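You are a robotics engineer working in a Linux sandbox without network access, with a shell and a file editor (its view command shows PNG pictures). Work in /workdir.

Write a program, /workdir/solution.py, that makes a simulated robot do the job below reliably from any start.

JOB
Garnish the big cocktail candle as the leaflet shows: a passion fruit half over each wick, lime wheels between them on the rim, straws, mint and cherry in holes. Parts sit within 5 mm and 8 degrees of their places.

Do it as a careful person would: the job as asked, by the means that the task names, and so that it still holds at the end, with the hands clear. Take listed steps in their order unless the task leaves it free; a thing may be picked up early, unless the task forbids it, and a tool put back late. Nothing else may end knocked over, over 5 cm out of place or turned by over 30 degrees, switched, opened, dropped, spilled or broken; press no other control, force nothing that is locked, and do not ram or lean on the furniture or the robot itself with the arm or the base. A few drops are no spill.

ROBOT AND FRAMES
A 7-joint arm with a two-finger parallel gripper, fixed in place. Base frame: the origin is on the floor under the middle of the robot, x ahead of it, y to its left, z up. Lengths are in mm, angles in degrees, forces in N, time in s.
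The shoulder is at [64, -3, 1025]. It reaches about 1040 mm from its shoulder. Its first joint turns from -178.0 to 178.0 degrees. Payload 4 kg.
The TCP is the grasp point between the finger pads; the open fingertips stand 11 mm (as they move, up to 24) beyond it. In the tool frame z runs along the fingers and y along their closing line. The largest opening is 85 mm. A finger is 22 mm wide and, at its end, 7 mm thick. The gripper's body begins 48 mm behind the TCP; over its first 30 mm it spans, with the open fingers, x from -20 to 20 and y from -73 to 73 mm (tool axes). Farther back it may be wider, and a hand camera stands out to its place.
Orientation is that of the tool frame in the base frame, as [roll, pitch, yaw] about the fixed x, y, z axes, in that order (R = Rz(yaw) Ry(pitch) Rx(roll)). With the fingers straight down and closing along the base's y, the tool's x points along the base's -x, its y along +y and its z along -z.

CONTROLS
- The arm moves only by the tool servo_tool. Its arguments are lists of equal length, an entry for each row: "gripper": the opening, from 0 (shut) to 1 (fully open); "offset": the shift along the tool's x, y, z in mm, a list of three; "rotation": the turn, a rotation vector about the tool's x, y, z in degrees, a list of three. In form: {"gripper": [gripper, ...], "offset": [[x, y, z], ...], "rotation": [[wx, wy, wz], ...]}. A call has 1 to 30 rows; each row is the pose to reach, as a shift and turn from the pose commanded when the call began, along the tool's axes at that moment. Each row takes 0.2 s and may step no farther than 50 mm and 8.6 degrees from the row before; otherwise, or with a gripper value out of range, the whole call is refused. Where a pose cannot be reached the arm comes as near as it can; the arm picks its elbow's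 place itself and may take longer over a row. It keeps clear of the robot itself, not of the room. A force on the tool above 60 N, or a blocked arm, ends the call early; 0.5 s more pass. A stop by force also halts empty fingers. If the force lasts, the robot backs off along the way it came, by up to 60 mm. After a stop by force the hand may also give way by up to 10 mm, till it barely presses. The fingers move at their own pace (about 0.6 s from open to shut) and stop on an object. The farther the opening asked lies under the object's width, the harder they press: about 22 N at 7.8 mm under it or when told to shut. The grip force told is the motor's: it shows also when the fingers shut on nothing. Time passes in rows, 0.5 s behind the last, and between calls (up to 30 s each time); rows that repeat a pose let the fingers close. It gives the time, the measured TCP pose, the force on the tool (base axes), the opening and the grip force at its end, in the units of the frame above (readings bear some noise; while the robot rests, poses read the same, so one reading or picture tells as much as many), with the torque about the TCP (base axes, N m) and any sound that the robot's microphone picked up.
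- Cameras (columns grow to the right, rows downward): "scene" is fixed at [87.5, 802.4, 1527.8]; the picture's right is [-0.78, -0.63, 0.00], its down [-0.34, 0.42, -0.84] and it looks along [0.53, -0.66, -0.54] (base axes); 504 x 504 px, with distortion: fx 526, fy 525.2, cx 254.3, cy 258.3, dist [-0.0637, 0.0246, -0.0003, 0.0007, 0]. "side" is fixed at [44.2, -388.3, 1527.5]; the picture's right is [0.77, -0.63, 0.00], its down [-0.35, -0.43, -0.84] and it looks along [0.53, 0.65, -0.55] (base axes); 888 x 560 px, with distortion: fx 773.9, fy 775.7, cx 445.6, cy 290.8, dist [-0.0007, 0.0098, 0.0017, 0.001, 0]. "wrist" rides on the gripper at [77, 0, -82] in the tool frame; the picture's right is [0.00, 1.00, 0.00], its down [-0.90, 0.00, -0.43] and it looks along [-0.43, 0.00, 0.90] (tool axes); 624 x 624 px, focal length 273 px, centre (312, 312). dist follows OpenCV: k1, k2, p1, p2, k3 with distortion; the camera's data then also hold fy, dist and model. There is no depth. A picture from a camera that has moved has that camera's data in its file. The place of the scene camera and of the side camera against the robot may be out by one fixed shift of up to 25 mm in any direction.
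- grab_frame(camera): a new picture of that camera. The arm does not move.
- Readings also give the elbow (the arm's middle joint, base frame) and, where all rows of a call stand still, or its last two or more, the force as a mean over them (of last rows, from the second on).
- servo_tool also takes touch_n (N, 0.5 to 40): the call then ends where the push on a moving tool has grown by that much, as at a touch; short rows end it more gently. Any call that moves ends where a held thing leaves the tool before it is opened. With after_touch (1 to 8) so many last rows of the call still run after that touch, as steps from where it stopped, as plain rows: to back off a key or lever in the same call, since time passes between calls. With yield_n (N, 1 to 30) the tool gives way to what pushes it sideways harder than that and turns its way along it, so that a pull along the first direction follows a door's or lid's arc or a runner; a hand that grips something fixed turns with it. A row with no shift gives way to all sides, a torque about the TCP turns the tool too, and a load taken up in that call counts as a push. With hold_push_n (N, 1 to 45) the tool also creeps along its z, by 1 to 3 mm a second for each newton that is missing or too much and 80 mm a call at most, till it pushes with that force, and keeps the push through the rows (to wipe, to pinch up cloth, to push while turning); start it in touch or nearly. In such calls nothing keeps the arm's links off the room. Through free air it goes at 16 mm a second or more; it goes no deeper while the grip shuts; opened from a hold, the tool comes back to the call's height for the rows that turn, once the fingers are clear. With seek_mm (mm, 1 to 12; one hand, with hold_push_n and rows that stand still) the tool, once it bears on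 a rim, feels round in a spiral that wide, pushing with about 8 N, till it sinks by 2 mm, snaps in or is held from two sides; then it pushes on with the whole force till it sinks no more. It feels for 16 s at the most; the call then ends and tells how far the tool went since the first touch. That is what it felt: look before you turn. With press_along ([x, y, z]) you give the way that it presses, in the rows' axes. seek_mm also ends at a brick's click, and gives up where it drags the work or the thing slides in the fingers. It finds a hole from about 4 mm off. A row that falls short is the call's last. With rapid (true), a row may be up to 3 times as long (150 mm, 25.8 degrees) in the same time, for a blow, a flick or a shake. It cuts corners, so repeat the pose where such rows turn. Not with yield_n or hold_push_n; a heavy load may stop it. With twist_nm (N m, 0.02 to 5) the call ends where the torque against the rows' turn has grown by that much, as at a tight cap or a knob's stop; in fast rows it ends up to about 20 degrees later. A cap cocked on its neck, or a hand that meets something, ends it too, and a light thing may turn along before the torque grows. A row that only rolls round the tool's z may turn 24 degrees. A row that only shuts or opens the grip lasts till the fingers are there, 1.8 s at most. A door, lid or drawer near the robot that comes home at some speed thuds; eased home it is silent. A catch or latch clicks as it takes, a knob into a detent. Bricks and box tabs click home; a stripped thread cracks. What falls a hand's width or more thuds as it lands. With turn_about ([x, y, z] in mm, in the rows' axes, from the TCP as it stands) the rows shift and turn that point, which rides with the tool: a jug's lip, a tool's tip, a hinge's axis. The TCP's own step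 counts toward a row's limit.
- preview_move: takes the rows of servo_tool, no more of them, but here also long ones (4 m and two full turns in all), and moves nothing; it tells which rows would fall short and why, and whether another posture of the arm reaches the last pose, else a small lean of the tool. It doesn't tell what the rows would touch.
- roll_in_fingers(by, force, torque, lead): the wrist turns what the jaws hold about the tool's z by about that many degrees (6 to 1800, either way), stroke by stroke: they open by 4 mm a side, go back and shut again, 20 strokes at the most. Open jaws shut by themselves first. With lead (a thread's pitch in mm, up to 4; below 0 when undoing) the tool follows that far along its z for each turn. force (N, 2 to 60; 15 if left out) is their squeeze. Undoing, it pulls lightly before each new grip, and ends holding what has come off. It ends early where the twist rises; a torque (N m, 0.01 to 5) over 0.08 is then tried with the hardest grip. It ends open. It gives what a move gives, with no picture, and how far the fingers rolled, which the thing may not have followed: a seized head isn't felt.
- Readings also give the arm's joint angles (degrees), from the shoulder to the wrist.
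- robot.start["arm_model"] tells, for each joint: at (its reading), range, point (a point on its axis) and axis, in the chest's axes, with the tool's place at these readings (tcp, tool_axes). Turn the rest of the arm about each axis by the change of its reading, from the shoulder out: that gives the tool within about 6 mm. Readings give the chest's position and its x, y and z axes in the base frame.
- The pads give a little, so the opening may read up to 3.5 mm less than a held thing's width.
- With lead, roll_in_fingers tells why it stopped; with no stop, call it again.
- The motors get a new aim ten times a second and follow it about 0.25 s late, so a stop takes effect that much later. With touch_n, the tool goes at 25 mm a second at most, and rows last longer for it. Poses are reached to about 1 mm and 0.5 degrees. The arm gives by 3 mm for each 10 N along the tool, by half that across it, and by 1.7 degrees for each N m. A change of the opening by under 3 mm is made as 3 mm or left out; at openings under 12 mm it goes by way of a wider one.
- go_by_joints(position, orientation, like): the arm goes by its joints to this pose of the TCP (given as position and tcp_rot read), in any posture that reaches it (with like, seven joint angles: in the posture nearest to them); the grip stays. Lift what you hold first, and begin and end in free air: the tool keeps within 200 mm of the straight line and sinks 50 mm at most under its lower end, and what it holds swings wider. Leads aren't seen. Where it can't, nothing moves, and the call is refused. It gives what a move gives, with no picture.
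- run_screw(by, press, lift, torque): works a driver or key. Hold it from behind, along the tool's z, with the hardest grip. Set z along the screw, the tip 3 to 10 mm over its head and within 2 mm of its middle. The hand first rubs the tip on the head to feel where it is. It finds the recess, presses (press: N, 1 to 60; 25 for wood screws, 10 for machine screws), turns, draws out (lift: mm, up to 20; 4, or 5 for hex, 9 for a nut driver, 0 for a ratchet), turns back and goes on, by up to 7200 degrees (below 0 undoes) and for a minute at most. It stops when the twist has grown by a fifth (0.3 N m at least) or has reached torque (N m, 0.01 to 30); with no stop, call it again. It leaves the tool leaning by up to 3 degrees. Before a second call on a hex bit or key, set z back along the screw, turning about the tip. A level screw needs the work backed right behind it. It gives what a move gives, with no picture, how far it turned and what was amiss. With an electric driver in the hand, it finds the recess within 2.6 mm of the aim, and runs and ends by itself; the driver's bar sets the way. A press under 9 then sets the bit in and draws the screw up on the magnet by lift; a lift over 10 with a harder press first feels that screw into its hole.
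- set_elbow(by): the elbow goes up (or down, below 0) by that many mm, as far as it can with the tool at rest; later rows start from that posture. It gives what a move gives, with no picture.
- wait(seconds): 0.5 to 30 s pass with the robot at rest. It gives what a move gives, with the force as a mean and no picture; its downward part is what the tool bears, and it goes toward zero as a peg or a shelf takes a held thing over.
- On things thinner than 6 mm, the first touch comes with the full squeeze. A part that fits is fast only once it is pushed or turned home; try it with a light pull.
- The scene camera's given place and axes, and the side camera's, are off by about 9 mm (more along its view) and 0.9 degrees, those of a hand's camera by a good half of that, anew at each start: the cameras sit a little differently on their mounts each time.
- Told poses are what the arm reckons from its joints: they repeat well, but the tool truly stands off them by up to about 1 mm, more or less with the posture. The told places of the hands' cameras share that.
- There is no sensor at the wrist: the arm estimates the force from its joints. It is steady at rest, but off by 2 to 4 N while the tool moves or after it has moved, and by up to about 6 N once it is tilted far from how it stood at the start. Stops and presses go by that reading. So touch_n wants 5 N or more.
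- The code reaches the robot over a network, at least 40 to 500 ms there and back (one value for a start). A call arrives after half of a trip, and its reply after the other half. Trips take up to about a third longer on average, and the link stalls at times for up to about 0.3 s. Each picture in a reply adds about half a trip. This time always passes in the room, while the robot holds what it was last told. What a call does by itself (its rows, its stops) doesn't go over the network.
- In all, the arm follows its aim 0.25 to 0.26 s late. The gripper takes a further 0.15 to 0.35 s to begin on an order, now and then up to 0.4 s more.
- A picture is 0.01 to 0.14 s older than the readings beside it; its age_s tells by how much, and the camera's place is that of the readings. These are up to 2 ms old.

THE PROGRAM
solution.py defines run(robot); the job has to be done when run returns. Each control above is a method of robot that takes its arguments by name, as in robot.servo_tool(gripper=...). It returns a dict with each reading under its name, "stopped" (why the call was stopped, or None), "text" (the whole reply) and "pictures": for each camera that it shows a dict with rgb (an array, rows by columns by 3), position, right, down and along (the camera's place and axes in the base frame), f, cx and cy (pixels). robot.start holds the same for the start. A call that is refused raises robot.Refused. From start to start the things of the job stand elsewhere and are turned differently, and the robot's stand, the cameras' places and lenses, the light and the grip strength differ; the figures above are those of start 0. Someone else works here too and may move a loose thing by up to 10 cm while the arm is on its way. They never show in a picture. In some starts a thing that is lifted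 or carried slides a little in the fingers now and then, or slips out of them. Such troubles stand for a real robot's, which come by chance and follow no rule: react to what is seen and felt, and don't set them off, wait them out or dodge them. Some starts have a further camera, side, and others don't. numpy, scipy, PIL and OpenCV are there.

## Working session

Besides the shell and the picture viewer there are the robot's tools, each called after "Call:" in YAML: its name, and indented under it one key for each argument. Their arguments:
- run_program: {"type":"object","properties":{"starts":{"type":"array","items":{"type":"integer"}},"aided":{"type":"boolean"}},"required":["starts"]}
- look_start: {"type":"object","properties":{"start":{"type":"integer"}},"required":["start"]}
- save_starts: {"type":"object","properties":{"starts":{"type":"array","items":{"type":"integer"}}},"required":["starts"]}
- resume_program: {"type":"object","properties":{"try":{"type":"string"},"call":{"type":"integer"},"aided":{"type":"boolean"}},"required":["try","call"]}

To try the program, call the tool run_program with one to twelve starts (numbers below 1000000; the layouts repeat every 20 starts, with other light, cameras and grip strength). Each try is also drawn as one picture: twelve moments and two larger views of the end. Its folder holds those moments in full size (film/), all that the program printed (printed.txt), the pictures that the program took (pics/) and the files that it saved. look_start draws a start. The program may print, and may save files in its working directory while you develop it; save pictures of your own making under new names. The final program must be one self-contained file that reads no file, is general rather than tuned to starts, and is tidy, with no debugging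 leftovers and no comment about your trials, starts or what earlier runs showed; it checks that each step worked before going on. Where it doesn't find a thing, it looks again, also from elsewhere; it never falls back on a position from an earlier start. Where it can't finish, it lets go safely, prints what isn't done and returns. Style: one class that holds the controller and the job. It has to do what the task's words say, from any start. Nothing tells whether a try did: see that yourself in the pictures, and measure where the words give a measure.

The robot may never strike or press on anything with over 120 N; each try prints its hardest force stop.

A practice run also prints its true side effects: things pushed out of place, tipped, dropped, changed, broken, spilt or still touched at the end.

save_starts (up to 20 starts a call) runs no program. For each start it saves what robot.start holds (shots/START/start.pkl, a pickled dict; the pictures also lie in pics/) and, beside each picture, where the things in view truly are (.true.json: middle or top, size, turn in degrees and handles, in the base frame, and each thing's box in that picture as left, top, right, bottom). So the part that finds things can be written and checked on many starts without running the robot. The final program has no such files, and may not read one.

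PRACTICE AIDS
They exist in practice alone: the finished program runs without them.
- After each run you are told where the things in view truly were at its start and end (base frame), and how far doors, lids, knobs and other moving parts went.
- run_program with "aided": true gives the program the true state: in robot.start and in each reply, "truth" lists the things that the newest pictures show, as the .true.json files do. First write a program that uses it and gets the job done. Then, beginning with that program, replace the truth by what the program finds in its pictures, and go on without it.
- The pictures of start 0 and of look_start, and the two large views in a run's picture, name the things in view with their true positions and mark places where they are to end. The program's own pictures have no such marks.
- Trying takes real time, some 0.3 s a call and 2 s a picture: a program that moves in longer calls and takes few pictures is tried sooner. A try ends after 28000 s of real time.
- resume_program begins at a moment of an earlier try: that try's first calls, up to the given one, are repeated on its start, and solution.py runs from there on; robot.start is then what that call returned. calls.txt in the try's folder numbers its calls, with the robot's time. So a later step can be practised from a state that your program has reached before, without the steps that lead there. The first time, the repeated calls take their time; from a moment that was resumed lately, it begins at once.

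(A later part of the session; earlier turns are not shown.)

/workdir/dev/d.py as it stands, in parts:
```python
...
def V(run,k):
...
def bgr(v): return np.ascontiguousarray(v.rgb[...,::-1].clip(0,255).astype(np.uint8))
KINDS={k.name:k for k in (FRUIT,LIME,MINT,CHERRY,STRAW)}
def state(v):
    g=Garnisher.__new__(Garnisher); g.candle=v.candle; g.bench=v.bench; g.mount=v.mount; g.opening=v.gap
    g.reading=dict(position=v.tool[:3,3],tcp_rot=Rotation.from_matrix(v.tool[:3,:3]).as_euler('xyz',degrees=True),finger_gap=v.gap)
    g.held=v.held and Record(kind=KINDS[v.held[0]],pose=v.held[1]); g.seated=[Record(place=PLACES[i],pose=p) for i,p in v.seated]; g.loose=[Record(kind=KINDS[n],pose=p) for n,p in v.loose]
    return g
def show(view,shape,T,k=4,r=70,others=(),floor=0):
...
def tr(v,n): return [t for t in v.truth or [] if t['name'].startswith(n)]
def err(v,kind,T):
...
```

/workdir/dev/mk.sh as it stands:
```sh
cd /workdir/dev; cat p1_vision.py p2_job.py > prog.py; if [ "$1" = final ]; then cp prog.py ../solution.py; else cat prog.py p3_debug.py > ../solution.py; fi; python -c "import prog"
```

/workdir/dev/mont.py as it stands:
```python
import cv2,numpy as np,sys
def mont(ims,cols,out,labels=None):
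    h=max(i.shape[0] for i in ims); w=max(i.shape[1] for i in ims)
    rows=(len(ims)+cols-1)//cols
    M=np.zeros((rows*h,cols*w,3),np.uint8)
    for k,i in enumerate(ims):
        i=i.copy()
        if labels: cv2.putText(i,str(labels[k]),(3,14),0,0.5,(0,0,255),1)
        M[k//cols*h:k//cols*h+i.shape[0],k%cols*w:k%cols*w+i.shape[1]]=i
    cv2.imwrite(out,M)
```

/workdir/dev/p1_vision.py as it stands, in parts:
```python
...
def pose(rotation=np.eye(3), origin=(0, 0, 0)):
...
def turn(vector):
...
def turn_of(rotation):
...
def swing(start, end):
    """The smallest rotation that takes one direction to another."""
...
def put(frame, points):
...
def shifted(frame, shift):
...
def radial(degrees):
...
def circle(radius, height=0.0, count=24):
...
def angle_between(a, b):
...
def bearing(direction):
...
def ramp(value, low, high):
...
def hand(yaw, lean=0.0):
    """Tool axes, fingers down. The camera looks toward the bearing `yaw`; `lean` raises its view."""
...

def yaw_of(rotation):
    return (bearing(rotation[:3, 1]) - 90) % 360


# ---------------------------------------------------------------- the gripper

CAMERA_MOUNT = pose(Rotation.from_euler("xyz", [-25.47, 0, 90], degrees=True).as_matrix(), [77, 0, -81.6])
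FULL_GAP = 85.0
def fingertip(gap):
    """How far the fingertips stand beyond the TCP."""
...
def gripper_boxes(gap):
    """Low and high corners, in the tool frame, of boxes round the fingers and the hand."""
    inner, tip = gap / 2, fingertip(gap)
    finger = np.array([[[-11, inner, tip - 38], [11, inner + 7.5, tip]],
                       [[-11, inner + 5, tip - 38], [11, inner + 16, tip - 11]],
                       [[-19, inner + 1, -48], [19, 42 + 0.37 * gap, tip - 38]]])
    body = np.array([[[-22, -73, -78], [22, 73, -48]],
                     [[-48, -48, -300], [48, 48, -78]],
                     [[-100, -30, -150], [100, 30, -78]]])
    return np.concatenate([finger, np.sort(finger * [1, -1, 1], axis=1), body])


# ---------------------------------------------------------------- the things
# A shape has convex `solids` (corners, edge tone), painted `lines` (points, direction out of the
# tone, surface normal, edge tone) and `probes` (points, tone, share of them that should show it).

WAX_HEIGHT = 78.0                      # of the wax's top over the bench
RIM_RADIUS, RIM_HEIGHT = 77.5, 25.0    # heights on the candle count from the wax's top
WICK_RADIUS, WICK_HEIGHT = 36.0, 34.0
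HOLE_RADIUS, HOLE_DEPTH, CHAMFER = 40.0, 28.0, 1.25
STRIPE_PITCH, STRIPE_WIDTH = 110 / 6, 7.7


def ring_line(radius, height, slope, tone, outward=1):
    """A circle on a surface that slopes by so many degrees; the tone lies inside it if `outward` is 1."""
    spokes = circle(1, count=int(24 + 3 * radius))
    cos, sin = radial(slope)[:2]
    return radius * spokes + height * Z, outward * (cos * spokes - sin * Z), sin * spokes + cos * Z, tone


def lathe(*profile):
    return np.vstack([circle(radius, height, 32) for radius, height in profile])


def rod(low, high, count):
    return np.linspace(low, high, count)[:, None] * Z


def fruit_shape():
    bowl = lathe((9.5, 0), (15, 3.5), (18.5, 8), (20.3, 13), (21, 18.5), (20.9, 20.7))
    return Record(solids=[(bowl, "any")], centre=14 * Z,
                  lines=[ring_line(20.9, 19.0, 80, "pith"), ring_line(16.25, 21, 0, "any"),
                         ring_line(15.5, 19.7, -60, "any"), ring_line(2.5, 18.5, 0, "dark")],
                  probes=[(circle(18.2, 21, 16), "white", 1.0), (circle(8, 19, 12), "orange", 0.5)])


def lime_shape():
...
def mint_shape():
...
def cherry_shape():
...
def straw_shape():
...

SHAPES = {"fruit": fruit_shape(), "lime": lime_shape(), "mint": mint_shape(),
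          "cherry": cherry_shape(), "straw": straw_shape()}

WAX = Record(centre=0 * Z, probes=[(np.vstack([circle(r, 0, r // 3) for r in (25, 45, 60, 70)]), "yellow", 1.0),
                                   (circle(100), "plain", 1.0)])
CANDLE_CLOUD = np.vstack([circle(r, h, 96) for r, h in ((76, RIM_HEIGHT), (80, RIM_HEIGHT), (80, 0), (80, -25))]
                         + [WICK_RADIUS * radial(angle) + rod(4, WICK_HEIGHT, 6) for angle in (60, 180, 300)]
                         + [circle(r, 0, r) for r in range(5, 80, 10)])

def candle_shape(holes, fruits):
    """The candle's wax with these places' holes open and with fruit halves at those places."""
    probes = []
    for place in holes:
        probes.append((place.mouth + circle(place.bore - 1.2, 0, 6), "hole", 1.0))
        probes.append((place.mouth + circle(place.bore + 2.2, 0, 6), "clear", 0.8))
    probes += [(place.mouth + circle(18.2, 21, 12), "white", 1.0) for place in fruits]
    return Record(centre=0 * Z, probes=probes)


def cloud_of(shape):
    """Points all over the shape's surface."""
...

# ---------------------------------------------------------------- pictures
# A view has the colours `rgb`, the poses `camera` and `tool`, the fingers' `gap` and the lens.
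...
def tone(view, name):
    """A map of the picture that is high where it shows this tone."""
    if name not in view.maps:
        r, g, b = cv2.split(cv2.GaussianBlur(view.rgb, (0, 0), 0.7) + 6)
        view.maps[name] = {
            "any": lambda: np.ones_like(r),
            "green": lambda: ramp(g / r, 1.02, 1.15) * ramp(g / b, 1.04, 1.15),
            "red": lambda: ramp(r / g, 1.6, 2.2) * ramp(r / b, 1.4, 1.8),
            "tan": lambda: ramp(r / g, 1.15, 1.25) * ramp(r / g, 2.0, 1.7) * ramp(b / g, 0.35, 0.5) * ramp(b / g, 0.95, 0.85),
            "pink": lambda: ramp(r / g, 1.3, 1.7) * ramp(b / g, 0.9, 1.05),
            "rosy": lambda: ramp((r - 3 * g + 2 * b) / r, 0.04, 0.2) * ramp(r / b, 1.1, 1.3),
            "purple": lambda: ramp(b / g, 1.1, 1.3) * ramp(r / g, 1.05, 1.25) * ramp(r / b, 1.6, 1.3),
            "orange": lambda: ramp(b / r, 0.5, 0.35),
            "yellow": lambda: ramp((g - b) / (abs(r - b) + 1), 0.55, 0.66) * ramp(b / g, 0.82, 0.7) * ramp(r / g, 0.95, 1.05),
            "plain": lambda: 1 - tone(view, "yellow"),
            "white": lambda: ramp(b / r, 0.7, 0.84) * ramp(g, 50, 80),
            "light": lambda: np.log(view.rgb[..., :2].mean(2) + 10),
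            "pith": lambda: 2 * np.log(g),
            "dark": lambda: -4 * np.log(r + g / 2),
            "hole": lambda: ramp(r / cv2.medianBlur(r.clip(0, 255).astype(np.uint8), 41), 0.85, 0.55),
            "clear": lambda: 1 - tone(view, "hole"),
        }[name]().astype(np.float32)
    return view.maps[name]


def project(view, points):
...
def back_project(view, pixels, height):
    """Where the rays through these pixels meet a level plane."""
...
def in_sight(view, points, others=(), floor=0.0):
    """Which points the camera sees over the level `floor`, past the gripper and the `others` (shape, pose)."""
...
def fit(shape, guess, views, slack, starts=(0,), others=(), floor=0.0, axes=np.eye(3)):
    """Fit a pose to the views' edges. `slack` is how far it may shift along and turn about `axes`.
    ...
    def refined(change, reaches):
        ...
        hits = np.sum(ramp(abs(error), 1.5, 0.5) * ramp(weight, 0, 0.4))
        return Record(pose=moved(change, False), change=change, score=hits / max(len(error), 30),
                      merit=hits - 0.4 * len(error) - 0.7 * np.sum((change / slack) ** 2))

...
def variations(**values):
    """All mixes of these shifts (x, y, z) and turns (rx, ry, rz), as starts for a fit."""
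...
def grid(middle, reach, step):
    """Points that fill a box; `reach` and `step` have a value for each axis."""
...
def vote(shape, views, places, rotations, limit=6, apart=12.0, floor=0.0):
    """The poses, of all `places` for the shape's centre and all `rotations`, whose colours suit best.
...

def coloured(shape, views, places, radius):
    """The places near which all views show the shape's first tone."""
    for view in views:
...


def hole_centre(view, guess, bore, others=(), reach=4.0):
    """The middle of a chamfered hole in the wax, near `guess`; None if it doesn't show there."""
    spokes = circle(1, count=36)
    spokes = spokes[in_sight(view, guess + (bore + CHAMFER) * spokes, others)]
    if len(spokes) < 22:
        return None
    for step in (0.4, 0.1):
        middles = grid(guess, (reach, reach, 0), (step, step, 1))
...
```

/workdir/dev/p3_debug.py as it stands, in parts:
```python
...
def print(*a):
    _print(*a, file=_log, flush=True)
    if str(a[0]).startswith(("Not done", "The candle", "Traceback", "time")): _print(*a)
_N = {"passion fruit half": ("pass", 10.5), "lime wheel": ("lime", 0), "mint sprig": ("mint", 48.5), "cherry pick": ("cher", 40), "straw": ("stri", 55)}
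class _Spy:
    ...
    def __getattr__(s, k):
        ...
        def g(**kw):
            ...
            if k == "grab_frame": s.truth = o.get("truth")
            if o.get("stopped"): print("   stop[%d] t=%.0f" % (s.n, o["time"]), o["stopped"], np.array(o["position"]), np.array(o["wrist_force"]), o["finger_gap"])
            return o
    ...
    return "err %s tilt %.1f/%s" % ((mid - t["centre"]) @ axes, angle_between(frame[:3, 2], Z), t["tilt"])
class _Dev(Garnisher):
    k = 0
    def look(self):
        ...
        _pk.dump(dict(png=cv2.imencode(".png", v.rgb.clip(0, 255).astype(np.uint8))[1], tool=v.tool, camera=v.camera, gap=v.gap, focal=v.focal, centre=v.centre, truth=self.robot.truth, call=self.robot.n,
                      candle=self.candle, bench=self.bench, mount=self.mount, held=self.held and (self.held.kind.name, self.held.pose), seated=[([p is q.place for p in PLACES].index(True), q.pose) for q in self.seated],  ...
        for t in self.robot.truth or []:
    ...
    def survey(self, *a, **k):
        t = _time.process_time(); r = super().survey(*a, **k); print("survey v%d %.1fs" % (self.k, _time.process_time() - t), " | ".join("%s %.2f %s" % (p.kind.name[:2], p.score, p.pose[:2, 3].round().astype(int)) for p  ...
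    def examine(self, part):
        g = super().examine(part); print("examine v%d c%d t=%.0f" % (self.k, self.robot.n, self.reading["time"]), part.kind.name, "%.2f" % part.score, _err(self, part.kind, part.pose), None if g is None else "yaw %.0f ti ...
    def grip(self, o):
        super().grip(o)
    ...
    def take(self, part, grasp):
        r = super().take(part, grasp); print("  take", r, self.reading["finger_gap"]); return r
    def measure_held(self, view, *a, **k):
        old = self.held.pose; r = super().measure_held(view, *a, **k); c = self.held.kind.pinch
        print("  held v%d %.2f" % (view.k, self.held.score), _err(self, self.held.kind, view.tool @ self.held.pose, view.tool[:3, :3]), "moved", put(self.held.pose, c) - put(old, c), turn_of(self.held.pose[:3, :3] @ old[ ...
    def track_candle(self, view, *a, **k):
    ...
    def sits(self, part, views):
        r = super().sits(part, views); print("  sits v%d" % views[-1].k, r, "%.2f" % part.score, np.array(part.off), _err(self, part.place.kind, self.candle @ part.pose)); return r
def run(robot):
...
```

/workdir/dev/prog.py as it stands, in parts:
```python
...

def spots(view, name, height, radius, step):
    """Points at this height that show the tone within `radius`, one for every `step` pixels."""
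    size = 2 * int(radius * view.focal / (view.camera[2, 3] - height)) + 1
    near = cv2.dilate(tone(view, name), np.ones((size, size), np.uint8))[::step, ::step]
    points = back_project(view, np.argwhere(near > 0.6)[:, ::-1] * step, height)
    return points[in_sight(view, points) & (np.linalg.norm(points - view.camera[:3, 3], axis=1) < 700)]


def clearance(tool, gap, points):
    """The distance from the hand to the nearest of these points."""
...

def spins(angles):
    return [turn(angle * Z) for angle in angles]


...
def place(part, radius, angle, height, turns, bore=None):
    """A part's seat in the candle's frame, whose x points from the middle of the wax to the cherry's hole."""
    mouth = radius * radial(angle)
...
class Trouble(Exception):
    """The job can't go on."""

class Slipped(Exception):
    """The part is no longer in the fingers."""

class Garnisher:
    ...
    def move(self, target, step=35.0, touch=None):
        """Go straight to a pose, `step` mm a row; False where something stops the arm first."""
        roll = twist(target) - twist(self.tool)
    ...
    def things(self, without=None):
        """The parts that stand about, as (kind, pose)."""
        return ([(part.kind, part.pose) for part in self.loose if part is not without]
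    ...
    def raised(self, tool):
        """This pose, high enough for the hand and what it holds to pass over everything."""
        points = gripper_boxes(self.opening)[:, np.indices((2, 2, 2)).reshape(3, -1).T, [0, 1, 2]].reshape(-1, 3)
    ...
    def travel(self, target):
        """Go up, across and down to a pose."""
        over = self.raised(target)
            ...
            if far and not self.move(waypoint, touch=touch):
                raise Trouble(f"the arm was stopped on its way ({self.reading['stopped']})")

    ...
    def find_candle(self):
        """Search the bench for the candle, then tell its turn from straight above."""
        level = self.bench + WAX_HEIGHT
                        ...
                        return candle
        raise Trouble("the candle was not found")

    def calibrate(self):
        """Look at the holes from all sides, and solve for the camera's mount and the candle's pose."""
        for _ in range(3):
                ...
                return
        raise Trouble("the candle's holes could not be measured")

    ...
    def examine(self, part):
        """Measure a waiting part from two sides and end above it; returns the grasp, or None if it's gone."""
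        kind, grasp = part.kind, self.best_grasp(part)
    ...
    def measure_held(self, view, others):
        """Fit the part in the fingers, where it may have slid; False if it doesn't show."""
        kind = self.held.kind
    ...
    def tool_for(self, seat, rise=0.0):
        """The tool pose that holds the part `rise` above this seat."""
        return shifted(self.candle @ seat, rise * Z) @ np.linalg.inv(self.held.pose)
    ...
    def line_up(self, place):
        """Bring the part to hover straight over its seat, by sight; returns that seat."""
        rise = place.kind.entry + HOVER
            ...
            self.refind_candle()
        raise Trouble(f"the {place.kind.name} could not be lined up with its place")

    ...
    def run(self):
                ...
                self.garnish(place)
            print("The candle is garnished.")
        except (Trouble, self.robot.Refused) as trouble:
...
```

View /workdir/dev/a.png

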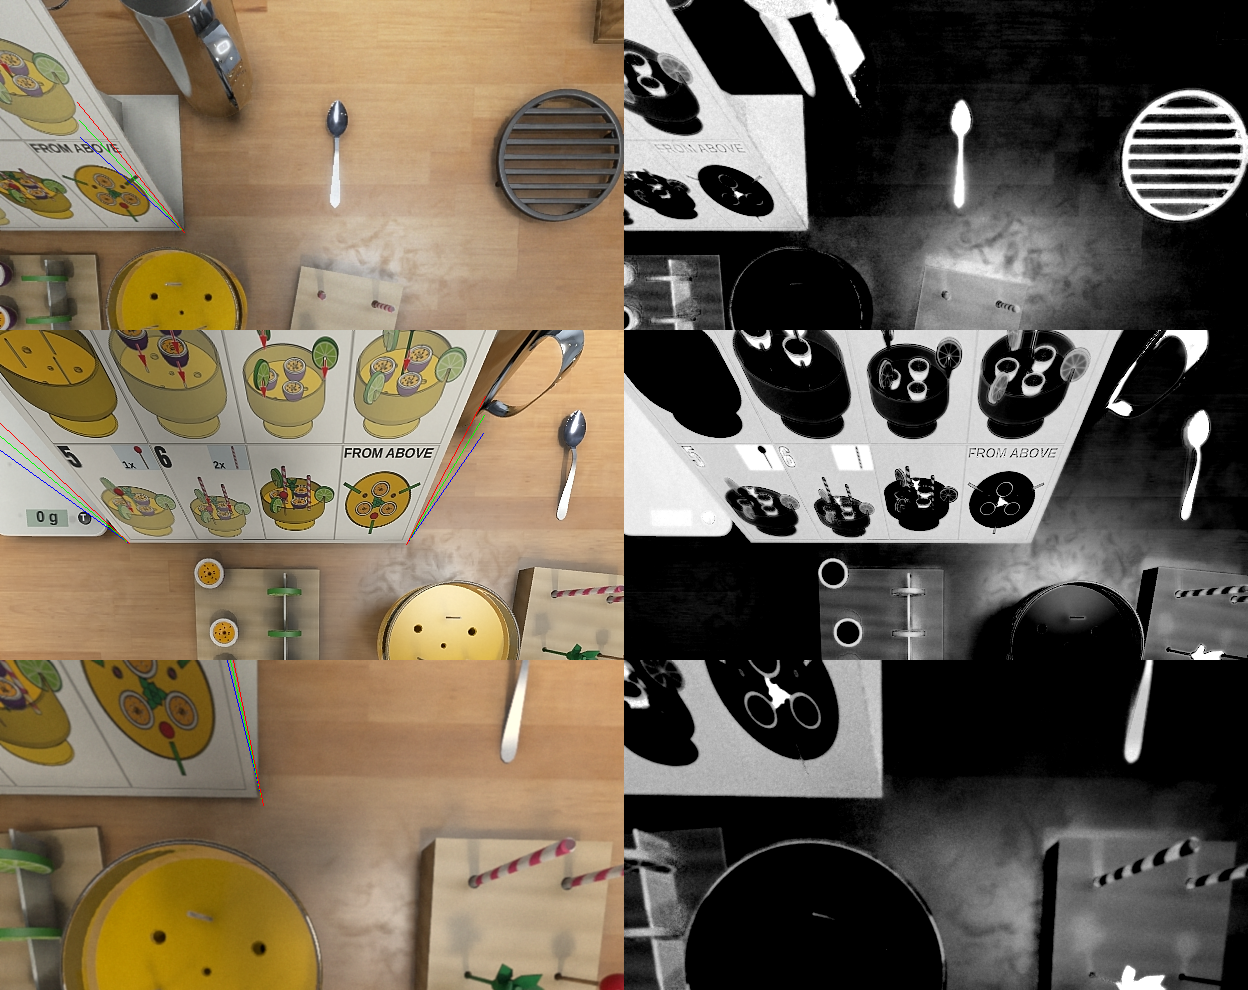

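```bash
cd /workdir/dev; cp p1_vision.py p1_old.py; cp p2_job.py p2_old.py
python - <<'E'
s=open('p1_vision.py').read()
s=s.replace('''# ---------------------------------------------------------------- the gripper

''','''# ---------------------------------------------------------------- the robot

SHOULDER = np.array([60.0, 0.0, 1025.0])
UPPER_ARM, FOREARM, HAND_LENGTH = 420.0, 314.0, 309.5
EASY_REACH, EASY_BEND, EASY_TWIST = 712.0, 111.0, 145.0
''')
s=s.replace('''    return np.concatenate([finger, np.sort(finger * [1, -1, 1], axis=1), body])
''','''    return np.concatenate([finger, np.sort(finger * [1, -1, 1], axis=1), body])


def gripper_corners(gap):
    return gripper_boxes(gap)[:, np.indices((2, 2, 2)).reshape(3, -1).T, [0, 1, 2]].reshape(-1, 3)


def clearance(tool, gap, points):
    """The distance from the hand to the nearest of these points."""
    local = put(np.linalg.inv(tool), points)
    local = local[np.hypot(local[:, 0], local[:, 1]) < 125]
    boxes = gripper_boxes(gap)[:, None]
    outside = np.maximum(boxes[..., 0, :] - local, local - boxes[..., 1, :]).clip(0)
    return np.linalg.norm(outside, axis=2).min(initial=20)


def twist(tool):
    """How far the wrist is rolled from the middle of its range."""
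    upright = swing(tool[:3, 2], -Z) @ tool[:3, :3]
    return (bearing(upright[:, 1]) - 90 - bearing(tool[:3, 3] - SHOULDER)) % 360 - 180


def strain(tool):
    """Above zero where the arm would have to stretch, or the wrist to bend, too far for this pose."""
    arm = put(tool, -HAND_LENGTH * Z) - SHOULDER
    length = np.linalg.norm(arm)
    dip = np.degrees(np.arccos(np.clip((FOREARM ** 2 + length ** 2 - UPPER_ARM ** 2) / (2 * FOREARM * length), -1, 1)))
    forearm = turn(dip * radial(bearing(arm) + 90)) @ arm
    return max(length - EASY_REACH, 4 * (angle_between(forearm, tool[:3, 2]) - EASY_BEND))


def leanings(tool, pivot):
    """This pose, leaned about the pivot ever farther toward the robot, which brings the wrist nearer."""
    for lean in range(0, 46, 3):
        rotation = turn(lean * radial(bearing(tool[:3, 3] - SHOULDER) - 90))
        yield pose(rotation, pivot - rotation @ pivot) @ tool
''')
s=s.replace('''def yaw_of(rotation):
    return (bearing(rotation[:3, 1]) - 90) % 360
''','''def spins(angles):
    return [turn(angle * Z) for angle in angles]
''')
a=s.index('SHAPES = {'); b=s.index('WAX = Record')
s=s[:a]+s[b:]
s=s.replace('''def candle_shape(holes, fruits):
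    """The candle's wax with these places' holes open and with fruit halves at those places."""''','''def candle_shape(holes, parts):
    """The candle's wax with these places' holes open and with those parts (shape, pose) on it."""''')
s=s.replace('''    probes += [(place.mouth + circle(18.2, 21, 12), "white", 1.0) for place in fruits]
    return Record(centre=0 * Z, probes=probes)
''','''    for shape, frame in parts:
        points, name, share = shape.probes[0]
        probes.append((put(frame, points), name, 0.7 * share))
    return Record(centre=0 * Z, probes=probes)


# The leaflet's origin is the right end of its foot; its y runs along the foot and it leans back toward x.
LEAFLET_WIDTH, LEAFLET_RISE = 420.0, np.array([135.0, 0.0, 265.0])
LEAFLET_CLOUD = np.vstack([np.linspace(0, LEAFLET_RISE, 21) + y * Y for y in np.linspace(0, LEAFLET_WIDTH, 29)])
LEAFLET = Record(centre=0 * Z, probes=[(np.linspace(10 * Y, 250 * Y, 16) + 0.025 * LEAFLET_RISE, "paper", 0.9),
                                       (np.linspace(10 * Y, 250 * Y, 16) - 6 * X, "wood", 0.8),
                                       (np.linspace(0.03, 0.4, 8)[:, None] * LEAFLET_RISE + 6 * Y, "paper", 0.9),
                                       (np.linspace(0, 40 * X, 4) - 12 * Y, "wood", 0.9)])
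''')
s=s.replace('''            "purple": lambda: ramp(b / g, 1.1, 1.3) * ramp(r / g, 1.05, 1.25) * ramp(r / b, 1.6, 1.3),
''','')
s=s.replace('''            "light": lambda''','''            "paper": lambda: ramp(b / r, 0.8, 0.88),
            "wood": lambda: 1 - tone(view, "paper"),
            "light": lambda''')
s=s.replace('''def coloured(shape''','''def spots(view, name, height, radius, step):
    """Points at this height that show the tone within `radius`, one for every `step` pixels."""
    size = 2 * int(radius * view.focal / (view.camera[2, 3] - height)) + 1
    near = cv2.dilate(tone(view, name), np.ones((size, size), np.uint8))[::step, ::step]
    points = back_project(view, np.argwhere(near > 0.6)[:, ::-1] * step, height)
    return points[in_sight(view, points) & (np.linalg.norm(points - view.camera[:3, 3], axis=1) < 700)]


def coloured(shape''')
s=s.replace('''    """The middle of a chamfered hole in the wax, near `guess`; None if it doesn't show there."""
    spokes = circle(1, count=36)
    spokes = spokes[in_sight(view, guess + (bore + CHAMFER) * spokes, others)]
    if len(spokes) < 22:
        return None
''','''    """The middle of a chamfered hole in the wax, sought along these `spokes` near `guess`; else None."""
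''').replace("def hole_centre(view, guess, bore, others=(), reach=4.0):","def hole_centre(view, guess, bore, spokes, reach=4.0):")
s=s.replace('''score=hits / max(len(error), 30),''','''score=hits / max(len(error), 30), edges=len(error),''')
open('p1_vision.py','w').write(s)
E
cat > p2_job.py <<'E'


# ---------------------------------------------------------------- the job

def kind(name, shape, **facts):
    return Record(name=name, shape=shape, cloud=cloud_of(shape), **facts)


# rests: heights of its origin over the bench where it waits; pinch: the point between the pads;
# beyond: how far that lies beyond the TCP; width, spare: the opening on it, and more to go round it;
# yaws: the ways it can be gripped; spins: the turns that look different; entry: the length of its fit;
# slides: shifts and turns in the fingers from which to start looking for it.
FRUIT = kind("passion fruit half", fruit_shape(), tone="orange", rests=[8, 0], pinch=19 * Z, beyond=10,
             width=40.5, spare=14, yaws=range(0, 360, 15), spins=[0], entry=WICK_HEIGHT,
             slides=variations(x=[-4, 0, 4], ry=[-6, 0, 6]))
LIME = kind("lime wheel", lime_shape(), tone="green", rests=[37], pinch=13 * Z, beyond=14,
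            width=7, spare=16, yaws=[0, 180], spins=range(0, 180, 10), entry=22,
            slides=variations(x=[-4, 0, 4], z=[-3, 3]))
MINT = kind("mint sprig", mint_shape(), tone="green", rests=[5], pinch=84.6 * Z, beyond=12,
            width=34, spare=12, yaws=[0, 120, 240], spins=range(0, 120, 20), entry=HOLE_DEPTH,
            slides=variations(x=[-3, 0, 3], rx=[-5, 0, 5], ry=[-6, 0, 6]))
CHERRY = kind("cherry pick", cherry_shape(), tone="red", rests=[5], pinch=69.5 * Z, beyond=13,
              width=20.4, spare=12, yaws=range(0, 360, 15), spins=[0], entry=HOLE_DEPTH,
              slides=variations(x=[-3, 3], rx=[-10, -5, 0, 5, 10], ry=[-8, 0, 8]))
STRAW = kind("straw", straw_shape(), tone="rosy", rests=[6], pinch=96 * Z, beyond=13,
             width=8, spare=14, yaws=range(0, 360, 15), spins=[0], entry=HOLE_DEPTH,
             slides=variations(ry=[-5, 0, 5], rz=[0, 120, 240]))
KINDS = FRUIT, LIME, MINT, CHERRY, STRAW


def place(part, radius, angle, height, turns, bore=None):
    """A part's seat in the candle's frame, whose x points from the middle of the wax to the cherry's hole."""
    mouth = radius * radial(angle)
    return Record(kind=part, mouth=mouth, bore=bore, number=angle,
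                  seats=[pose(spin, mouth + height * Z) for spin in spins(angle + np.array(turns))])


ANY_TURN = range(0, 360, 10)
PLACES = ([place(FRUIT, WICK_RADIUS, angle, 0, ANY_TURN) for angle in (60, 180, 300)]
          + [place(LIME, RIM_RADIUS, angle, 27, [0, 180]) for angle in (0, 120, 240)]
          + [place(MINT, 0, 0, -HOLE_DEPTH, [60, 180, 300], bore=2.45),
             place(CHERRY, HOLE_RADIUS, 0, -HOLE_DEPTH, ANY_TURN, bore=2.45)]
          + [place(STRAW, HOLE_RADIUS, angle, -HOLE_DEPTH, ANY_TURN, bore=4.45) for angle in (120, 240)])

BENCH_HEIGHT = 900.0     # first guess
HOLDER_HEIGHT = 30.0     # of the board in which the straws, the mint and the cherry wait
APPROACH = 34.0          # the straight way down to a part, and up with it
HOVER = 16.0             # a part is lined up this far over its wick, rim or hole
RELEASE = 12.0           # the fingers open by this much to let go
TOUCH = 6.0              # N
LEANS = 0, -8, 8, -16, 16, -25, 25, -35, 35, -45, 45


class Trouble(Exception):
    """The job can't go on."""


class Slipped(Exception):
    """The part is no longer in the fingers."""


class Garnisher:
    def __init__(self, robot):
        self.robot = robot
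        self.reading = robot.start
        self.opening = FULL_GAP
        self.mount = CAMERA_MOUNT
        self.greys = []
        self.view = None     # the latest
        self.bench = BENCH_HEIGHT
        self.candle = None
        self.leaflet = None
        self.loose = []      # parts that wait: kind, pose
        self.seated = []     # parts on the candle: place, pose in the candle's frame
        self.held = None     # the part in the fingers: kind, pose in the tool frame, where it was taken

    # ------------------------------------------------------------ what stands where

    def things(self, without=None):
        """The parts that stand about, as (kind, pose)."""
        return ([(part.kind, part.pose) for part in self.loose if part is not without]
                + [(part.place.kind, self.candle @ part.pose) for part in self.seated if part is not without])

    def low_obstacles(self, without=None):
        clouds = [put(frame, part.cloud) for part, frame in self.things(without)]
        return np.vstack(clouds + [put(self.candle, CANDLE_CLOUD)]) if self.candle is not None else np.zeros((0, 3))

    def tall_obstacles(self):
        return put(self.leaflet, LEAFLET_CLOUD) if self.leaflet is not None else np.zeros((0, 3))

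    def obstacles(self, without=None):
        return np.vstack([self.low_obstacles(without), self.tall_obstacles()])

    def occluders(self, without=None):
        held = [(self.held.kind, self.tool @ self.held.pose)] if self.held and self.held is not without else []
        return [(part.shape, frame) for part, frame in self.things(without) + held]

    def open_places(self):
        return [place for place in PLACES if all(part.place is not place for part in self.seated)]

    def open_holes(self):
        return [place for place in self.open_places() if place.bore]

    # ------------------------------------------------------------ moving

    @property
    def tool(self):
        rotation = Rotation.from_euler("xyz", self.reading["tcp_rot"], degrees=True).as_matrix()
        return pose(rotation, self.reading["position"])

    def servo(self, shifts, turns, **guard):
        self.reading = self.robot.servo_tool(gripper=[self.opening / FULL_GAP] * len(shifts),
                                             offset=np.asarray(shifts).tolist(), rotation=np.asarray(turns).tolist(), **guard)
        if self.held and self.reading["finger_gap"] < 2:
            self.held = None
            raise Slipped
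        return not self.reading["stopped"]

    def move(self, target, step=35.0, touch=None):
        """Go straight to a pose, `step` mm a row; False where something stops the arm first."""
        start = self.tool
        roll = twist(target) - twist(start)
        if abs(roll) > 140:
            halfway = pose(start[:3, :3] @ turn(-roll / 2 * Z), (start + target)[:3, 3] / 2)
            if not self.move(self.raised(halfway), step, touch):
                return False
        for _ in range(12):
            change = np.linalg.inv(self.tool) @ target
            shift, spin = change[:3, 3], turn_of(change[:3, :3])
            rows = int(max(np.linalg.norm(shift) / step, np.linalg.norm(spin) / 8)) + 1
            shares = np.minimum(np.arange(1, min(rows + 1, 30) + 1) / rows, 1)[:, None]
            if not self.servo(shares * shift, shares * spin, **({"touch_n": touch} if touch else {})):
                return False
            if rows <= 30:
                break
        return True

    def settle(self, target):
        """Take out what is left of the way to a pose; False if the arm doesn't get there."""
        for _ in range(3):
            change = np.linalg.inv(self.tool) @ target
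            if np.linalg.norm(change[:3, 3]) < 0.25 and np.linalg.norm(turn_of(change[:3, :3])) < 0.15:
                break
            self.move(target, 10)
        return np.linalg.norm((self.tool - target)[:3, 3]) < 2

    def grip(self, opening):
        self.opening = float(np.clip(opening, 0, FULL_GAP))
        self.servo(np.zeros((3, 3)), np.zeros((3, 3)))

    def easiest(self, tools):
        """The first of these poses that is within easy reach and clear of the leaflet, else the nearest to that."""
        points = self.tall_obstacles()
        return min(tools, key=lambda tool: max(0, strain(tool), 12 - clearance(tool, self.opening, points)))

    def raised(self, tool):
        """This pose, high enough for the hand and what it holds to pass over everything."""
        points, pivot = gripper_corners(self.opening), tool[:3, 3]
        if self.held:
            points, pivot = np.vstack([points, put(self.held.pose, self.held.kind.cloud)]), put(tool, self.held.pose[:3, 3])
        top = self.low_obstacles()[:, 2].max(initial=self.bench + 120) + 14
        return self.easiest(shifted(one, max(0, top - put(one, points)[:, 2].min()) * Z) for one in leanings(tool, pivot))

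    def travel(self, target):
        """Go up, across and down to a pose."""
        over = self.raised(target)
        for waypoint, touch in ((self.raised(self.tool), None), (over, None), (target, 2 * TOUCH)):
            far = np.linalg.norm((waypoint - self.tool)[:3, 3]) > 2 or waypoint is over
            if far and not self.move(waypoint, touch=touch):
                raise Trouble(f"the arm was stopped on its way ({self.reading['stopped']})")

    # ------------------------------------------------------------ looking

    def look(self):
        picture = self.robot.grab_frame(camera="wrist")["pictures"]["wrist"]
        rgb = np.float32(picture["rgb"])
        self.greys.append(rgb[590:620, 280:340].mean((0, 1)))   # the gripper's body is a neutral grey
        grey = np.mean(self.greys, axis=0)
        self.view = Record(rgb=rgb * np.float32(grey.mean() / grey), maps={}, tool=self.tool, camera=self.tool @ self.mount,
                           gap=self.reading["finger_gap"], focal=picture["f"],
                           centre=np.array([picture["cx"], picture["cy"]]) - 0.5)
        return self.view

    def look_at(self, point, yaw, lean, distance, aside=0.0, above=0.0):
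        """Take a picture that shows the point from this far, so much aside of its middle and above it."""
        axes = hand(yaw, lean)
        stand = pose(axes, point - axes @ put(self.mount, [aside, -above, distance]))
        self.travel(self.raised(self.easiest(leanings(stand, point))))
        return self.look()

    def look_down_at(self, point, yaw=180, height=240):
        """A picture from straight above, with the point well clear of the fingers and of what they hold."""
        return self.look_at(point, yaw, 0, 0.9 * height, above=0.43 * height)

    def holes_in(self, view, candle, others=()):
        """The open holes that this view should show, each with its middle, or None if it isn't near its place."""
        found = []
        for place in self.open_holes():
            guess, spokes = put(candle, place.mouth), circle(1, count=36)
            spokes = spokes[in_sight(view, guess + (place.bore + CHAMFER) * spokes, others)]
            if len(spokes) >= 22:
                found.append((place, hole_centre(view, guess, place.bore, spokes)))
        return found

    def match_candle(self, view, middle, reach, yaws):
        shape = candle_shape(self.open_holes(), [(part.place.kind.shape, part.pose) for part in self.seated])
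        found = vote(shape, [view], grid(middle, reach, (2, 2, 6)), spins(yaws), 1, floor=0.25)
        return found[0].pose if found and found[0].score > 0.86 ** len(shape.probes) else None

    def find_candle(self):
        """Search the bench for the candle, then tell its turn from straight above."""
        level = self.bench + WAX_HEIGHT
        for x, y in ((550, 0), (550, 200), (550, -200), (700, 0)):
            view = self.look_down_at(np.array([x, y, level]), height=380)
            for disc in vote(WAX, [view], spots(view, "yellow", level, 30, 4), [np.eye(3)], limit=2, apart=120):
                for yaw in (180, 130) if disc.score > 0.35 else ():
                    view = self.look_down_at(disc.pose[:3, 3], yaw)
                    candle = self.match_candle(view, disc.pose[:3, 3], (30, 30, 12), range(0, 360, 3))
                    if candle is not None:
                        return candle
        raise Trouble("the candle was not found")

    def calibrate(self):
        """Look at the holes from all sides, and solve for the camera's mount and the candle's pose."""
        for _ in range(3):
            self.candle = rough = self.find_candle()
            middle, yaw = np.append(rough[:2, 3], self.bench + WAX_HEIGHT), bearing(rough[:3, 0])
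            sightings = []
            for stand in ((180, -20, 200, -75), (180, -20, 200, 75), (90, -5, 190), (180, 0, 180), (270, -5, 190), (270, -25, 250, 60)):
                view = self.look_at(middle, *stand)
                candle = self.match_candle(view, middle, (22, 22, 12), yaw + np.arange(-6, 7, 2))
                if candle is not None:
                    sightings += [(view, place.mouth, project(view, point))
                                  for place, point in self.holes_in(view, candle) if point is not None]

            def solved(change):
                return (CAMERA_MOUNT @ pose(turn(change[3:6]), change[:3]),
                        pose(turn((yaw + change[9]) * Z), middle + change[6:9]))

            def errors(change):
                mount, candle = solved(change)
                for view, _, _ in sightings:
                    view.camera = view.tool @ mount
                misfit = [project(view, put(candle, mouth)) - pixel for view, mouth, pixel in sightings]
                return np.append(misfit, 0.2 * change / [6, 6, 8, 1, 1, 1, 30, 30, 10, 5])

            result = least_squares(errors, np.zeros(10), loss="soft_l1", f_scale=0.4)
            if len(sightings) >= 16 and np.percentile(abs(result.fun), 90) < 0.8:
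                self.mount, self.candle = solved(result.x)
                self.bench = self.candle[2, 3] - WAX_HEIGHT
                return
        raise Trouble("the candle's holes could not be measured")

    def track_candle(self, view):
        """Whether the candle stands where it is thought to; None if the view can't tell. Holes refine its pose."""
        holes = self.holes_in(view, self.candle, self.occluders())
        mouths = np.array([place.mouth for place, middle in holes if middle is not None])
        middles = np.array([middle for _, middle in holes if middle is not None])

        def moved(change):
            return shifted(self.candle, [change[0], change[1], 0]) @ pose(turn(change[2] * Z))

        if len(mouths):
            result = least_squares(lambda change: np.append(put(moved(change), mouths) - middles, change * [0.03, 0.03, 0.3]),
                                   np.zeros(3), loss="soft_l1", f_scale=0.3)
            if np.median(np.linalg.norm(put(moved(result.x), mouths) - middles, axis=1)) < 0.8:
                self.candle = moved(result.x)
                return True
        fruits = [self.fit_seated(part, [view]) for part in self.seated if part.place.kind is FRUIT]
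        if any(found.score > 0.5 and found.shift < 4 for found in fruits):
            return True
        return False if holes or any(found.edges > 100 for found in fruits) else None

    def check_candle(self):
        """Look at the candle from where nothing hides it, and search for it if it has been moved."""
        for _ in range(3):
            if self.track_candle(self.look_down_at(self.candle[:3, 3])):
                return
            candle = self.find_candle()
            self.candle = pose(candle[:3, :3], np.append(candle[:2, 3], self.bench + WAX_HEIGHT))
        raise Trouble("the candle was not found again")

    def free(self, places):
        """Those of the places that aren't in or behind the leaflet."""
        if self.leaflet is None:
            return places
        x, y, z = put(np.linalg.inv(self.leaflet), places).T
        return places[(x < z * LEAFLET_RISE[0] / LEAFLET_RISE[2] - 8) | (y < -5) | (y > LEAFLET_WIDTH + 5)]

    def survey(self, offset=(0, 0)):
        """Find the leaflet, and list the parts that wait on the bench."""
        middle = np.append(self.candle[:2, 3] + offset, self.bench + 50)
        views = [self.look_at(middle + side * Y, 180, -20, 380) for side in (-170, 0, 170)]
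        corners = grid(np.append(self.candle[:2, 3] + [150, 0], self.bench), (120, 250, 0), (4, 4, 1))
        for leaflet in vote(LEAFLET, views, corners, spins(range(-12, 13, 3)), limit=1):
            self.leaflet = leaflet.pose if leaflet.score > 0.5 else self.leaflet
        self.loose = []
        for part in KINDS:
            places = self.free(np.vstack([spots(view, part.tone, self.bench + rest + part.shape.centre[2], 12, 2)
                                          for view in views for rest in part.rests]))
            places = places[np.linalg.norm(places[:, :2] - self.candle[:2, 3], axis=1) > 95]
            found = [Record(kind=part, pose=one.pose, score=one.score)
                     for one in vote(part.shape, views, places, spins(part.spins), limit=5, apart=25) if one.score > 0.5]
            for one in found:
                fitted = self.fit_loose(one, views, [3, 3, 2, 3, 3, 8])
                one.pose, one.score = fitted.pose, one.score * fitted.score
            wanted = sum(place.kind is part for place in self.open_places())
            self.loose += sorted((one for one in found if one.score > 0.3), key=lambda one: -one.score)[:wanted]

    def fit_part(self, kind, guess, views, slack, starts, others, floor, axes=np.eye(3)):
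        if kind is STRAW:   # its stripes may stand at any turn about its axis
            slack = np.append(slack[:5], 400)
        return fit(kind.shape, guess, views, slack, starts, others, floor, axes)

    def fit_loose(self, part, views, slack, shifts=(0,)):
        floor = self.bench + HOLDER_HEIGHT + 1 if part.kind in (MINT, CHERRY, STRAW) else 0
        turns = {STRAW.name: [0, 120, 240], MINT.name: [-15, 15]}.get(part.kind.name, [0])
        return self.fit_part(part.kind, part.pose, views, slack, variations(x=shifts, y=shifts, rz=turns), self.occluders(part), floor)

    def fit_seated(self, part, views):
        """Fit a part near its seat, and tell how far it stands from there."""
        kind, seat = part.place.kind, self.candle @ part.pose
        starts = variations(rz=[0, 120, 240]) if kind is STRAW else variations(x=[-1.5, 1.5], y=[-1.5, 1.5])
        found = self.fit_part(kind, seat, views, [3, 3, 1 + len(views), 4, 4, 6], starts, self.occluders(part), self.candle[2, 3] + 1)
        middle = kind.cloud.mean(0)
        found.shift = np.linalg.norm(put(found.pose, middle) - put(seat, middle))
        found.tilt = angle_between(found.pose[:3, 2], Z)
        return found

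    # ------------------------------------------------------------ planning a grip

    def grip_on(self, kind, yaw, lean):
        """The tool's pose in the part's frame. A leaning hand rises, so that no finger goes deeper for it."""
        axes, (cos, sin, _) = hand(yaw, lean), radial(abs(lean))
        past = fingertip(kind.width) - kind.beyond
        pinch = kind.pinch - 10 * radial(yaw) * (kind is MINT) + (past * (cos - 1) + 11 * sin) * Z
        return pose(axes, pinch - kind.beyond * axes[:, 2])

    def hand_cost(self, tool, gap, points, rise):
        """Low for a pose with room round the open hand, in easy reach up to `rise` above, and with little turning."""
        room = min(clearance(shifted(tool, share * rise * Z), gap, points) for share in (0, 0.4, 0.8))
        return (max(0, 10 - room) ** 2 + max(0, abs(twist(tool)) - EASY_TWIST) ** 2
                + max(0, strain(shifted(tool, rise * Z))) ** 2 + abs(twist(tool) - twist(self.tool)) / 100)

    def best_seat(self, place, held):
        """For a part that is held like this, the turn that leaves the hand most room and the camera a view."""
        kind, points, others = place.kind, self.obstacles(), self.occluders(self.held)
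        holes = [place] if place.bore else self.open_holes()
        rims = put(self.candle, np.vstack([hole.mouth + circle(hole.bore + 2, 0, 8) for hole in holes] or [0 * Z]))

        def rated(seat):
            tool = self.candle @ seat @ np.linalg.inv(held)
            hover = shifted(tool, (kind.entry + HOVER) * Z)
            view = Record(**{**vars(self.view), "tool": hover, "camera": hover @ self.mount, "gap": kind.width})
            hidden = 1 - in_sight(view, rims, others + [(kind.shape, hover @ held)]).mean()
            if place.bore:
                hidden += 1 - in_sight(view, put(hover @ held, rod(0, 30, 4)), others).mean()
            cost = self.hand_cost(tool, kind.width + RELEASE, points, kind.entry + HOVER)
            return Record(seat=seat, cost=cost + hidden * (20 if place.bore else 5))

        return min(map(rated, place.seats), key=lambda option: option.cost)

    def best_grip(self, part, place):
        """The grip that suits best, both where the part is and where it is to go."""
        kind, points, best = part.kind, self.obstacles(part), Record(cost=np.inf)
        for lean in LEANS:
            grips = [self.grip_on(kind, yaw, lean) for yaw in kind.yaws]
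            costs = [self.hand_cost(part.pose @ grip, kind.width + kind.spare, points, APPROACH) for grip in grips]
            cost, grip = min(costs) + abs(lean) / 2, grips[np.argmin(costs)]
            if cost < best.cost:
                cost += self.best_seat(place, np.linalg.inv(grip)).cost
                best = Record(cost=cost, grip=grip) if cost < best.cost else best
            if best.cost < abs(lean) / 2 + 4:
                break
        return best.grip

    # ------------------------------------------------------------ picking

    def examine(self, part, place):
        """Measure a waiting part from two sides and end above it; returns the grasp, or None if it's gone."""
        grip = self.best_grip(part, place)
        grasp = part.pose @ grip
        self.opening = FULL_GAP
        aside = 70 * grasp[:3, 1] * np.sign(grasp[:3, 1] @ (self.tool - grasp)[:3, 3])
        views = []
        for shift in (aside + 60 * Z, 40 * Z):
            self.travel(self.raised(shifted(grasp, shift)))
            views.append(self.look())
        found = self.fit_loose(part, views, [5, 5, 3, 3, 3, 15], shifts=(-3, 3))
        part.score = found.score
        if found.score < 0.5:
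            return None
        part.pose = self.turned_like(part.kind, found.pose, part.pose)
        return part.pose @ grip

    @staticmethod
    def turned_like(kind, frame, other):
        """For a round part, this pose with the other's turn about its axis."""
        if kind in (LIME, MINT):
            return frame
        return pose(swing(other[:3, 2], frame[:3, 2]) @ other[:3, :3], frame[:3, 3])

    def take(self, part, grasp):
        """Grip a part and lift it out of its holder; False if it is no longer there."""
        kind, above = part.kind, shifted(grasp, APPROACH * Z)
        self.opening = kind.width + kind.spare
        if self.move(above, 15, 2 * TOUCH) and self.settle(above):
            found = self.fit_loose(part, [self.look()], [3, 3, 1, 2, 2, 5])
            part.score = found.score
            still = np.linalg.norm(put(found.pose, kind.pinch) - put(part.pose, kind.pinch)) < 4
            if found.score > 0.4 and still and self.move(grasp, 4, TOUCH) and self.settle(grasp):
                self.grip(0)
                if self.reading["finger_gap"] > kind.width + 4:
                    self.grip(0)
                if abs(self.reading["finger_gap"] - kind.width) < 4:
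                    self.loose = [other for other in self.loose if other is not part]
                    self.held = Record(kind=kind, pose=np.linalg.inv(self.tool) @ part.pose, home=part.pose)
                    self.move(shifted(self.tool, 30 * part.pose[:3, 2]), 4)
                    return True
                self.grip(kind.width + kind.spare)
            self.move(above, 10)
        return False

    def pick(self, place):
        """Take a part for this place, looking again and from elsewhere till one is found."""
        for offset in ((0, 0), (0, 0), (0, 0), (60, 150), (60, -150), (-60, 0), (120, 0), None):
            waiting = [part for part in self.loose if part.kind is place.kind]
            if waiting:
                part = max(waiting, key=lambda part: part.score)
                grasp = self.examine(part, place)
                if grasp is not None and self.take(part, grasp):
                    return
            if offset:
                self.opening = FULL_GAP
                self.survey(offset)
        raise Trouble(f"no {place.kind.name} could be found and taken")

    # ------------------------------------------------------------ placing

    def measure_held(self, view):
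        """Fit the part in the fingers, where it may have slid; False if it doesn't show."""
        kind, guess, others = self.held.kind, view.tool @ self.held.pose, self.occluders(self.held)
        axes = guess[:3, :3] @ np.column_stack([np.cross(self.held.pose[1, :3], Z), self.held.pose[1, :3], Z])
        axes = Rotation.align_vectors([-guess[:3, 2], view.tool[:3, 1]], [Z, Y], [np.inf, 1])[0].as_matrix()
        for wider in ([0], variations(x=[-9, 0, 9], z=[-7, 0, 7], ry=[-16, 0, 16])):
            slack = np.array([3, 1.5, 3, 5, 5, 5]) * (1 if len(wider) == 1 else 3)
            starts = [one + other for one in wider for other in kind.slides[::1 + len(wider) // 14]]
            found = self.fit_part(kind, guess, [view], slack, starts, others, self.candle[2, 3] + 1, axes)
            self.held.score = found.score
            if found.score > 0.55:
                self.held.pose = np.linalg.inv(view.tool) @ found.pose
                return True
        return False

    def tool_for(self, seat, rise=0.0):
        """The tool pose that holds the part `rise` above this seat."""
        return shifted(self.candle @ seat, rise * Z) @ np.linalg.inv(self.held.pose)

    def seat_now(self, place, seat):
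        """For a round part, this seat with the turn that the part has in the fingers."""
        return self.turned_like(place.kind, seat, np.linalg.inv(self.candle) @ self.tool @ self.held.pose)

    def line_up(self, place):
        """Bring the part to hover straight over its seat, by sight; returns that seat."""
        rise = place.kind.entry + HOVER
        for attempt in range(4):
            seat = self.best_seat(place, self.held.pose).seat
            self.travel(self.raised(self.tool_for(seat, rise)))
            for _ in range(5):
                view = self.look()
                seen, tracked = self.measure_held(view), self.track_candle(view)
                if tracked is False or (tracked is None and attempt == 0):
                    break
                seat = self.seat_now(place, seat)
                goal = self.tool_for(seat, rise)
                miss = (self.candle @ seat - self.tool @ self.held.pose)[:3, 3] + rise * Z
                if not (self.move(shifted(goal, max(0, -miss[2] - 20) * Z), 10, 2 * TOUCH) and self.move(goal, 5, TOUCH)):
                    break
                if self.settle(goal) and seen and np.linalg.norm(miss[:2]) < 2 and abs(miss[2]) < 12:
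                    return seat
            self.check_candle()
        raise Trouble(f"the {place.kind.name} could not be lined up with its place")

    def lower(self, place, seat, nudge):
        """Lower the part into its seat by feel; True once it is seen to be there."""
        kind = place.kind
        if not (self.move(self.tool_for(seat, kind.entry + 6), 4, TOUCH) and self.measure_held(self.look())):
            return False
        seat = self.seat_now(place, seat)
        goal = shifted(self.tool_for(seat), nudge * radial(bearing(self.tool[:3, 1]) + 90))
        for rise, step in ((kind.entry + 4, 2), (kind.entry - 6, 1), (4, 2), (-2, 1)):
            if not self.move(shifted(goal, rise * Z), step, TOUCH):
                break
        view = self.look()
        seen, frame = self.measure_held(view), self.tool @ self.held.pose
        miss = put(frame, kind.shape.centre) - put(self.candle @ seat, kind.shape.centre)
        there = miss[2] < 8 and np.linalg.norm(miss[:2]) < 6 and angle_between(frame[:3, 2], Z) < 12
        return seen and there and self.track_candle(view) is not False

    def let_go(self):
        width, self.held = self.reading["finger_gap"], None
        self.grip(width + RELEASE)
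        self.move(shifted(self.tool, APPROACH * Z), 8)

    def insert(self, place):
        for nudge in (0, 0, 1.5, -1.5, 3, -3):
            seat = self.line_up(place)
            start = self.tool
            if self.lower(place, seat, nudge):
                self.let_go()
                self.seated.append(Record(place=place, pose=seat))
                return
            self.move(shifted(self.tool, (start - self.tool)[2, 3] * Z), 5)
        raise Trouble(f"the {place.kind.name} did not go into its place")

    def put_back(self):
        """Set the part in the fingers down where it was taken."""
        home = self.held.home @ np.linalg.inv(self.held.pose)
        self.travel(shifted(home, APPROACH * Z))
        self.move(home, 2, TOUCH)
        self.let_go()

    # ------------------------------------------------------------ checking

    def sits(self, part, views):
        found = self.fit_seated(part, views)
        part.found = found
        return found.score > 0.45 and found.shift < 5 and found.tilt < 8

    def inspect(self):
        """Look the candle over from three sides, and strike off the parts that don't sit in their places."""
        self.opening = FULL_GAP
        self.check_candle()
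        views = [self.view] + [self.look_at(self.candle[:3, 3] + 30 * Z, yaw, -5, 210) for yaw in (100, 260)]
        self.seated = [part for part in self.seated if self.sits(part, views)]

    def garnish(self, place):
        """Bring a part to this place, and see that it stays there."""
        try:
            self.pick(place)
            self.insert(place)
        except Slipped:
            self.inspect()
            self.survey()
            return
        self.opening = FULL_GAP
        self.travel(self.raised(self.tool))
        if not self.sits(self.seated[-1], [self.look()]) or not self.open_places():
            self.inspect()

    # ------------------------------------------------------------ the whole job

    def get_ready(self):
        self.move(self.raised(shifted(self.tool, max(0, self.bench + 390 - self.tool[2, 3]) * Z)))
        angles = Rotation.from_matrix(hand(180, -10)).as_euler("xyz", degrees=True)
        self.reading = self.robot.go_by_joints(position=[450, 0, self.bench + 390], orientation=angles.tolist(),
                                               like=[0, 10, 0, 70, 0, 100, 0])
        self.calibrate()
        self.survey()

    def withdraw(self):
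        """End with empty fingers, well clear of everything."""
        try:
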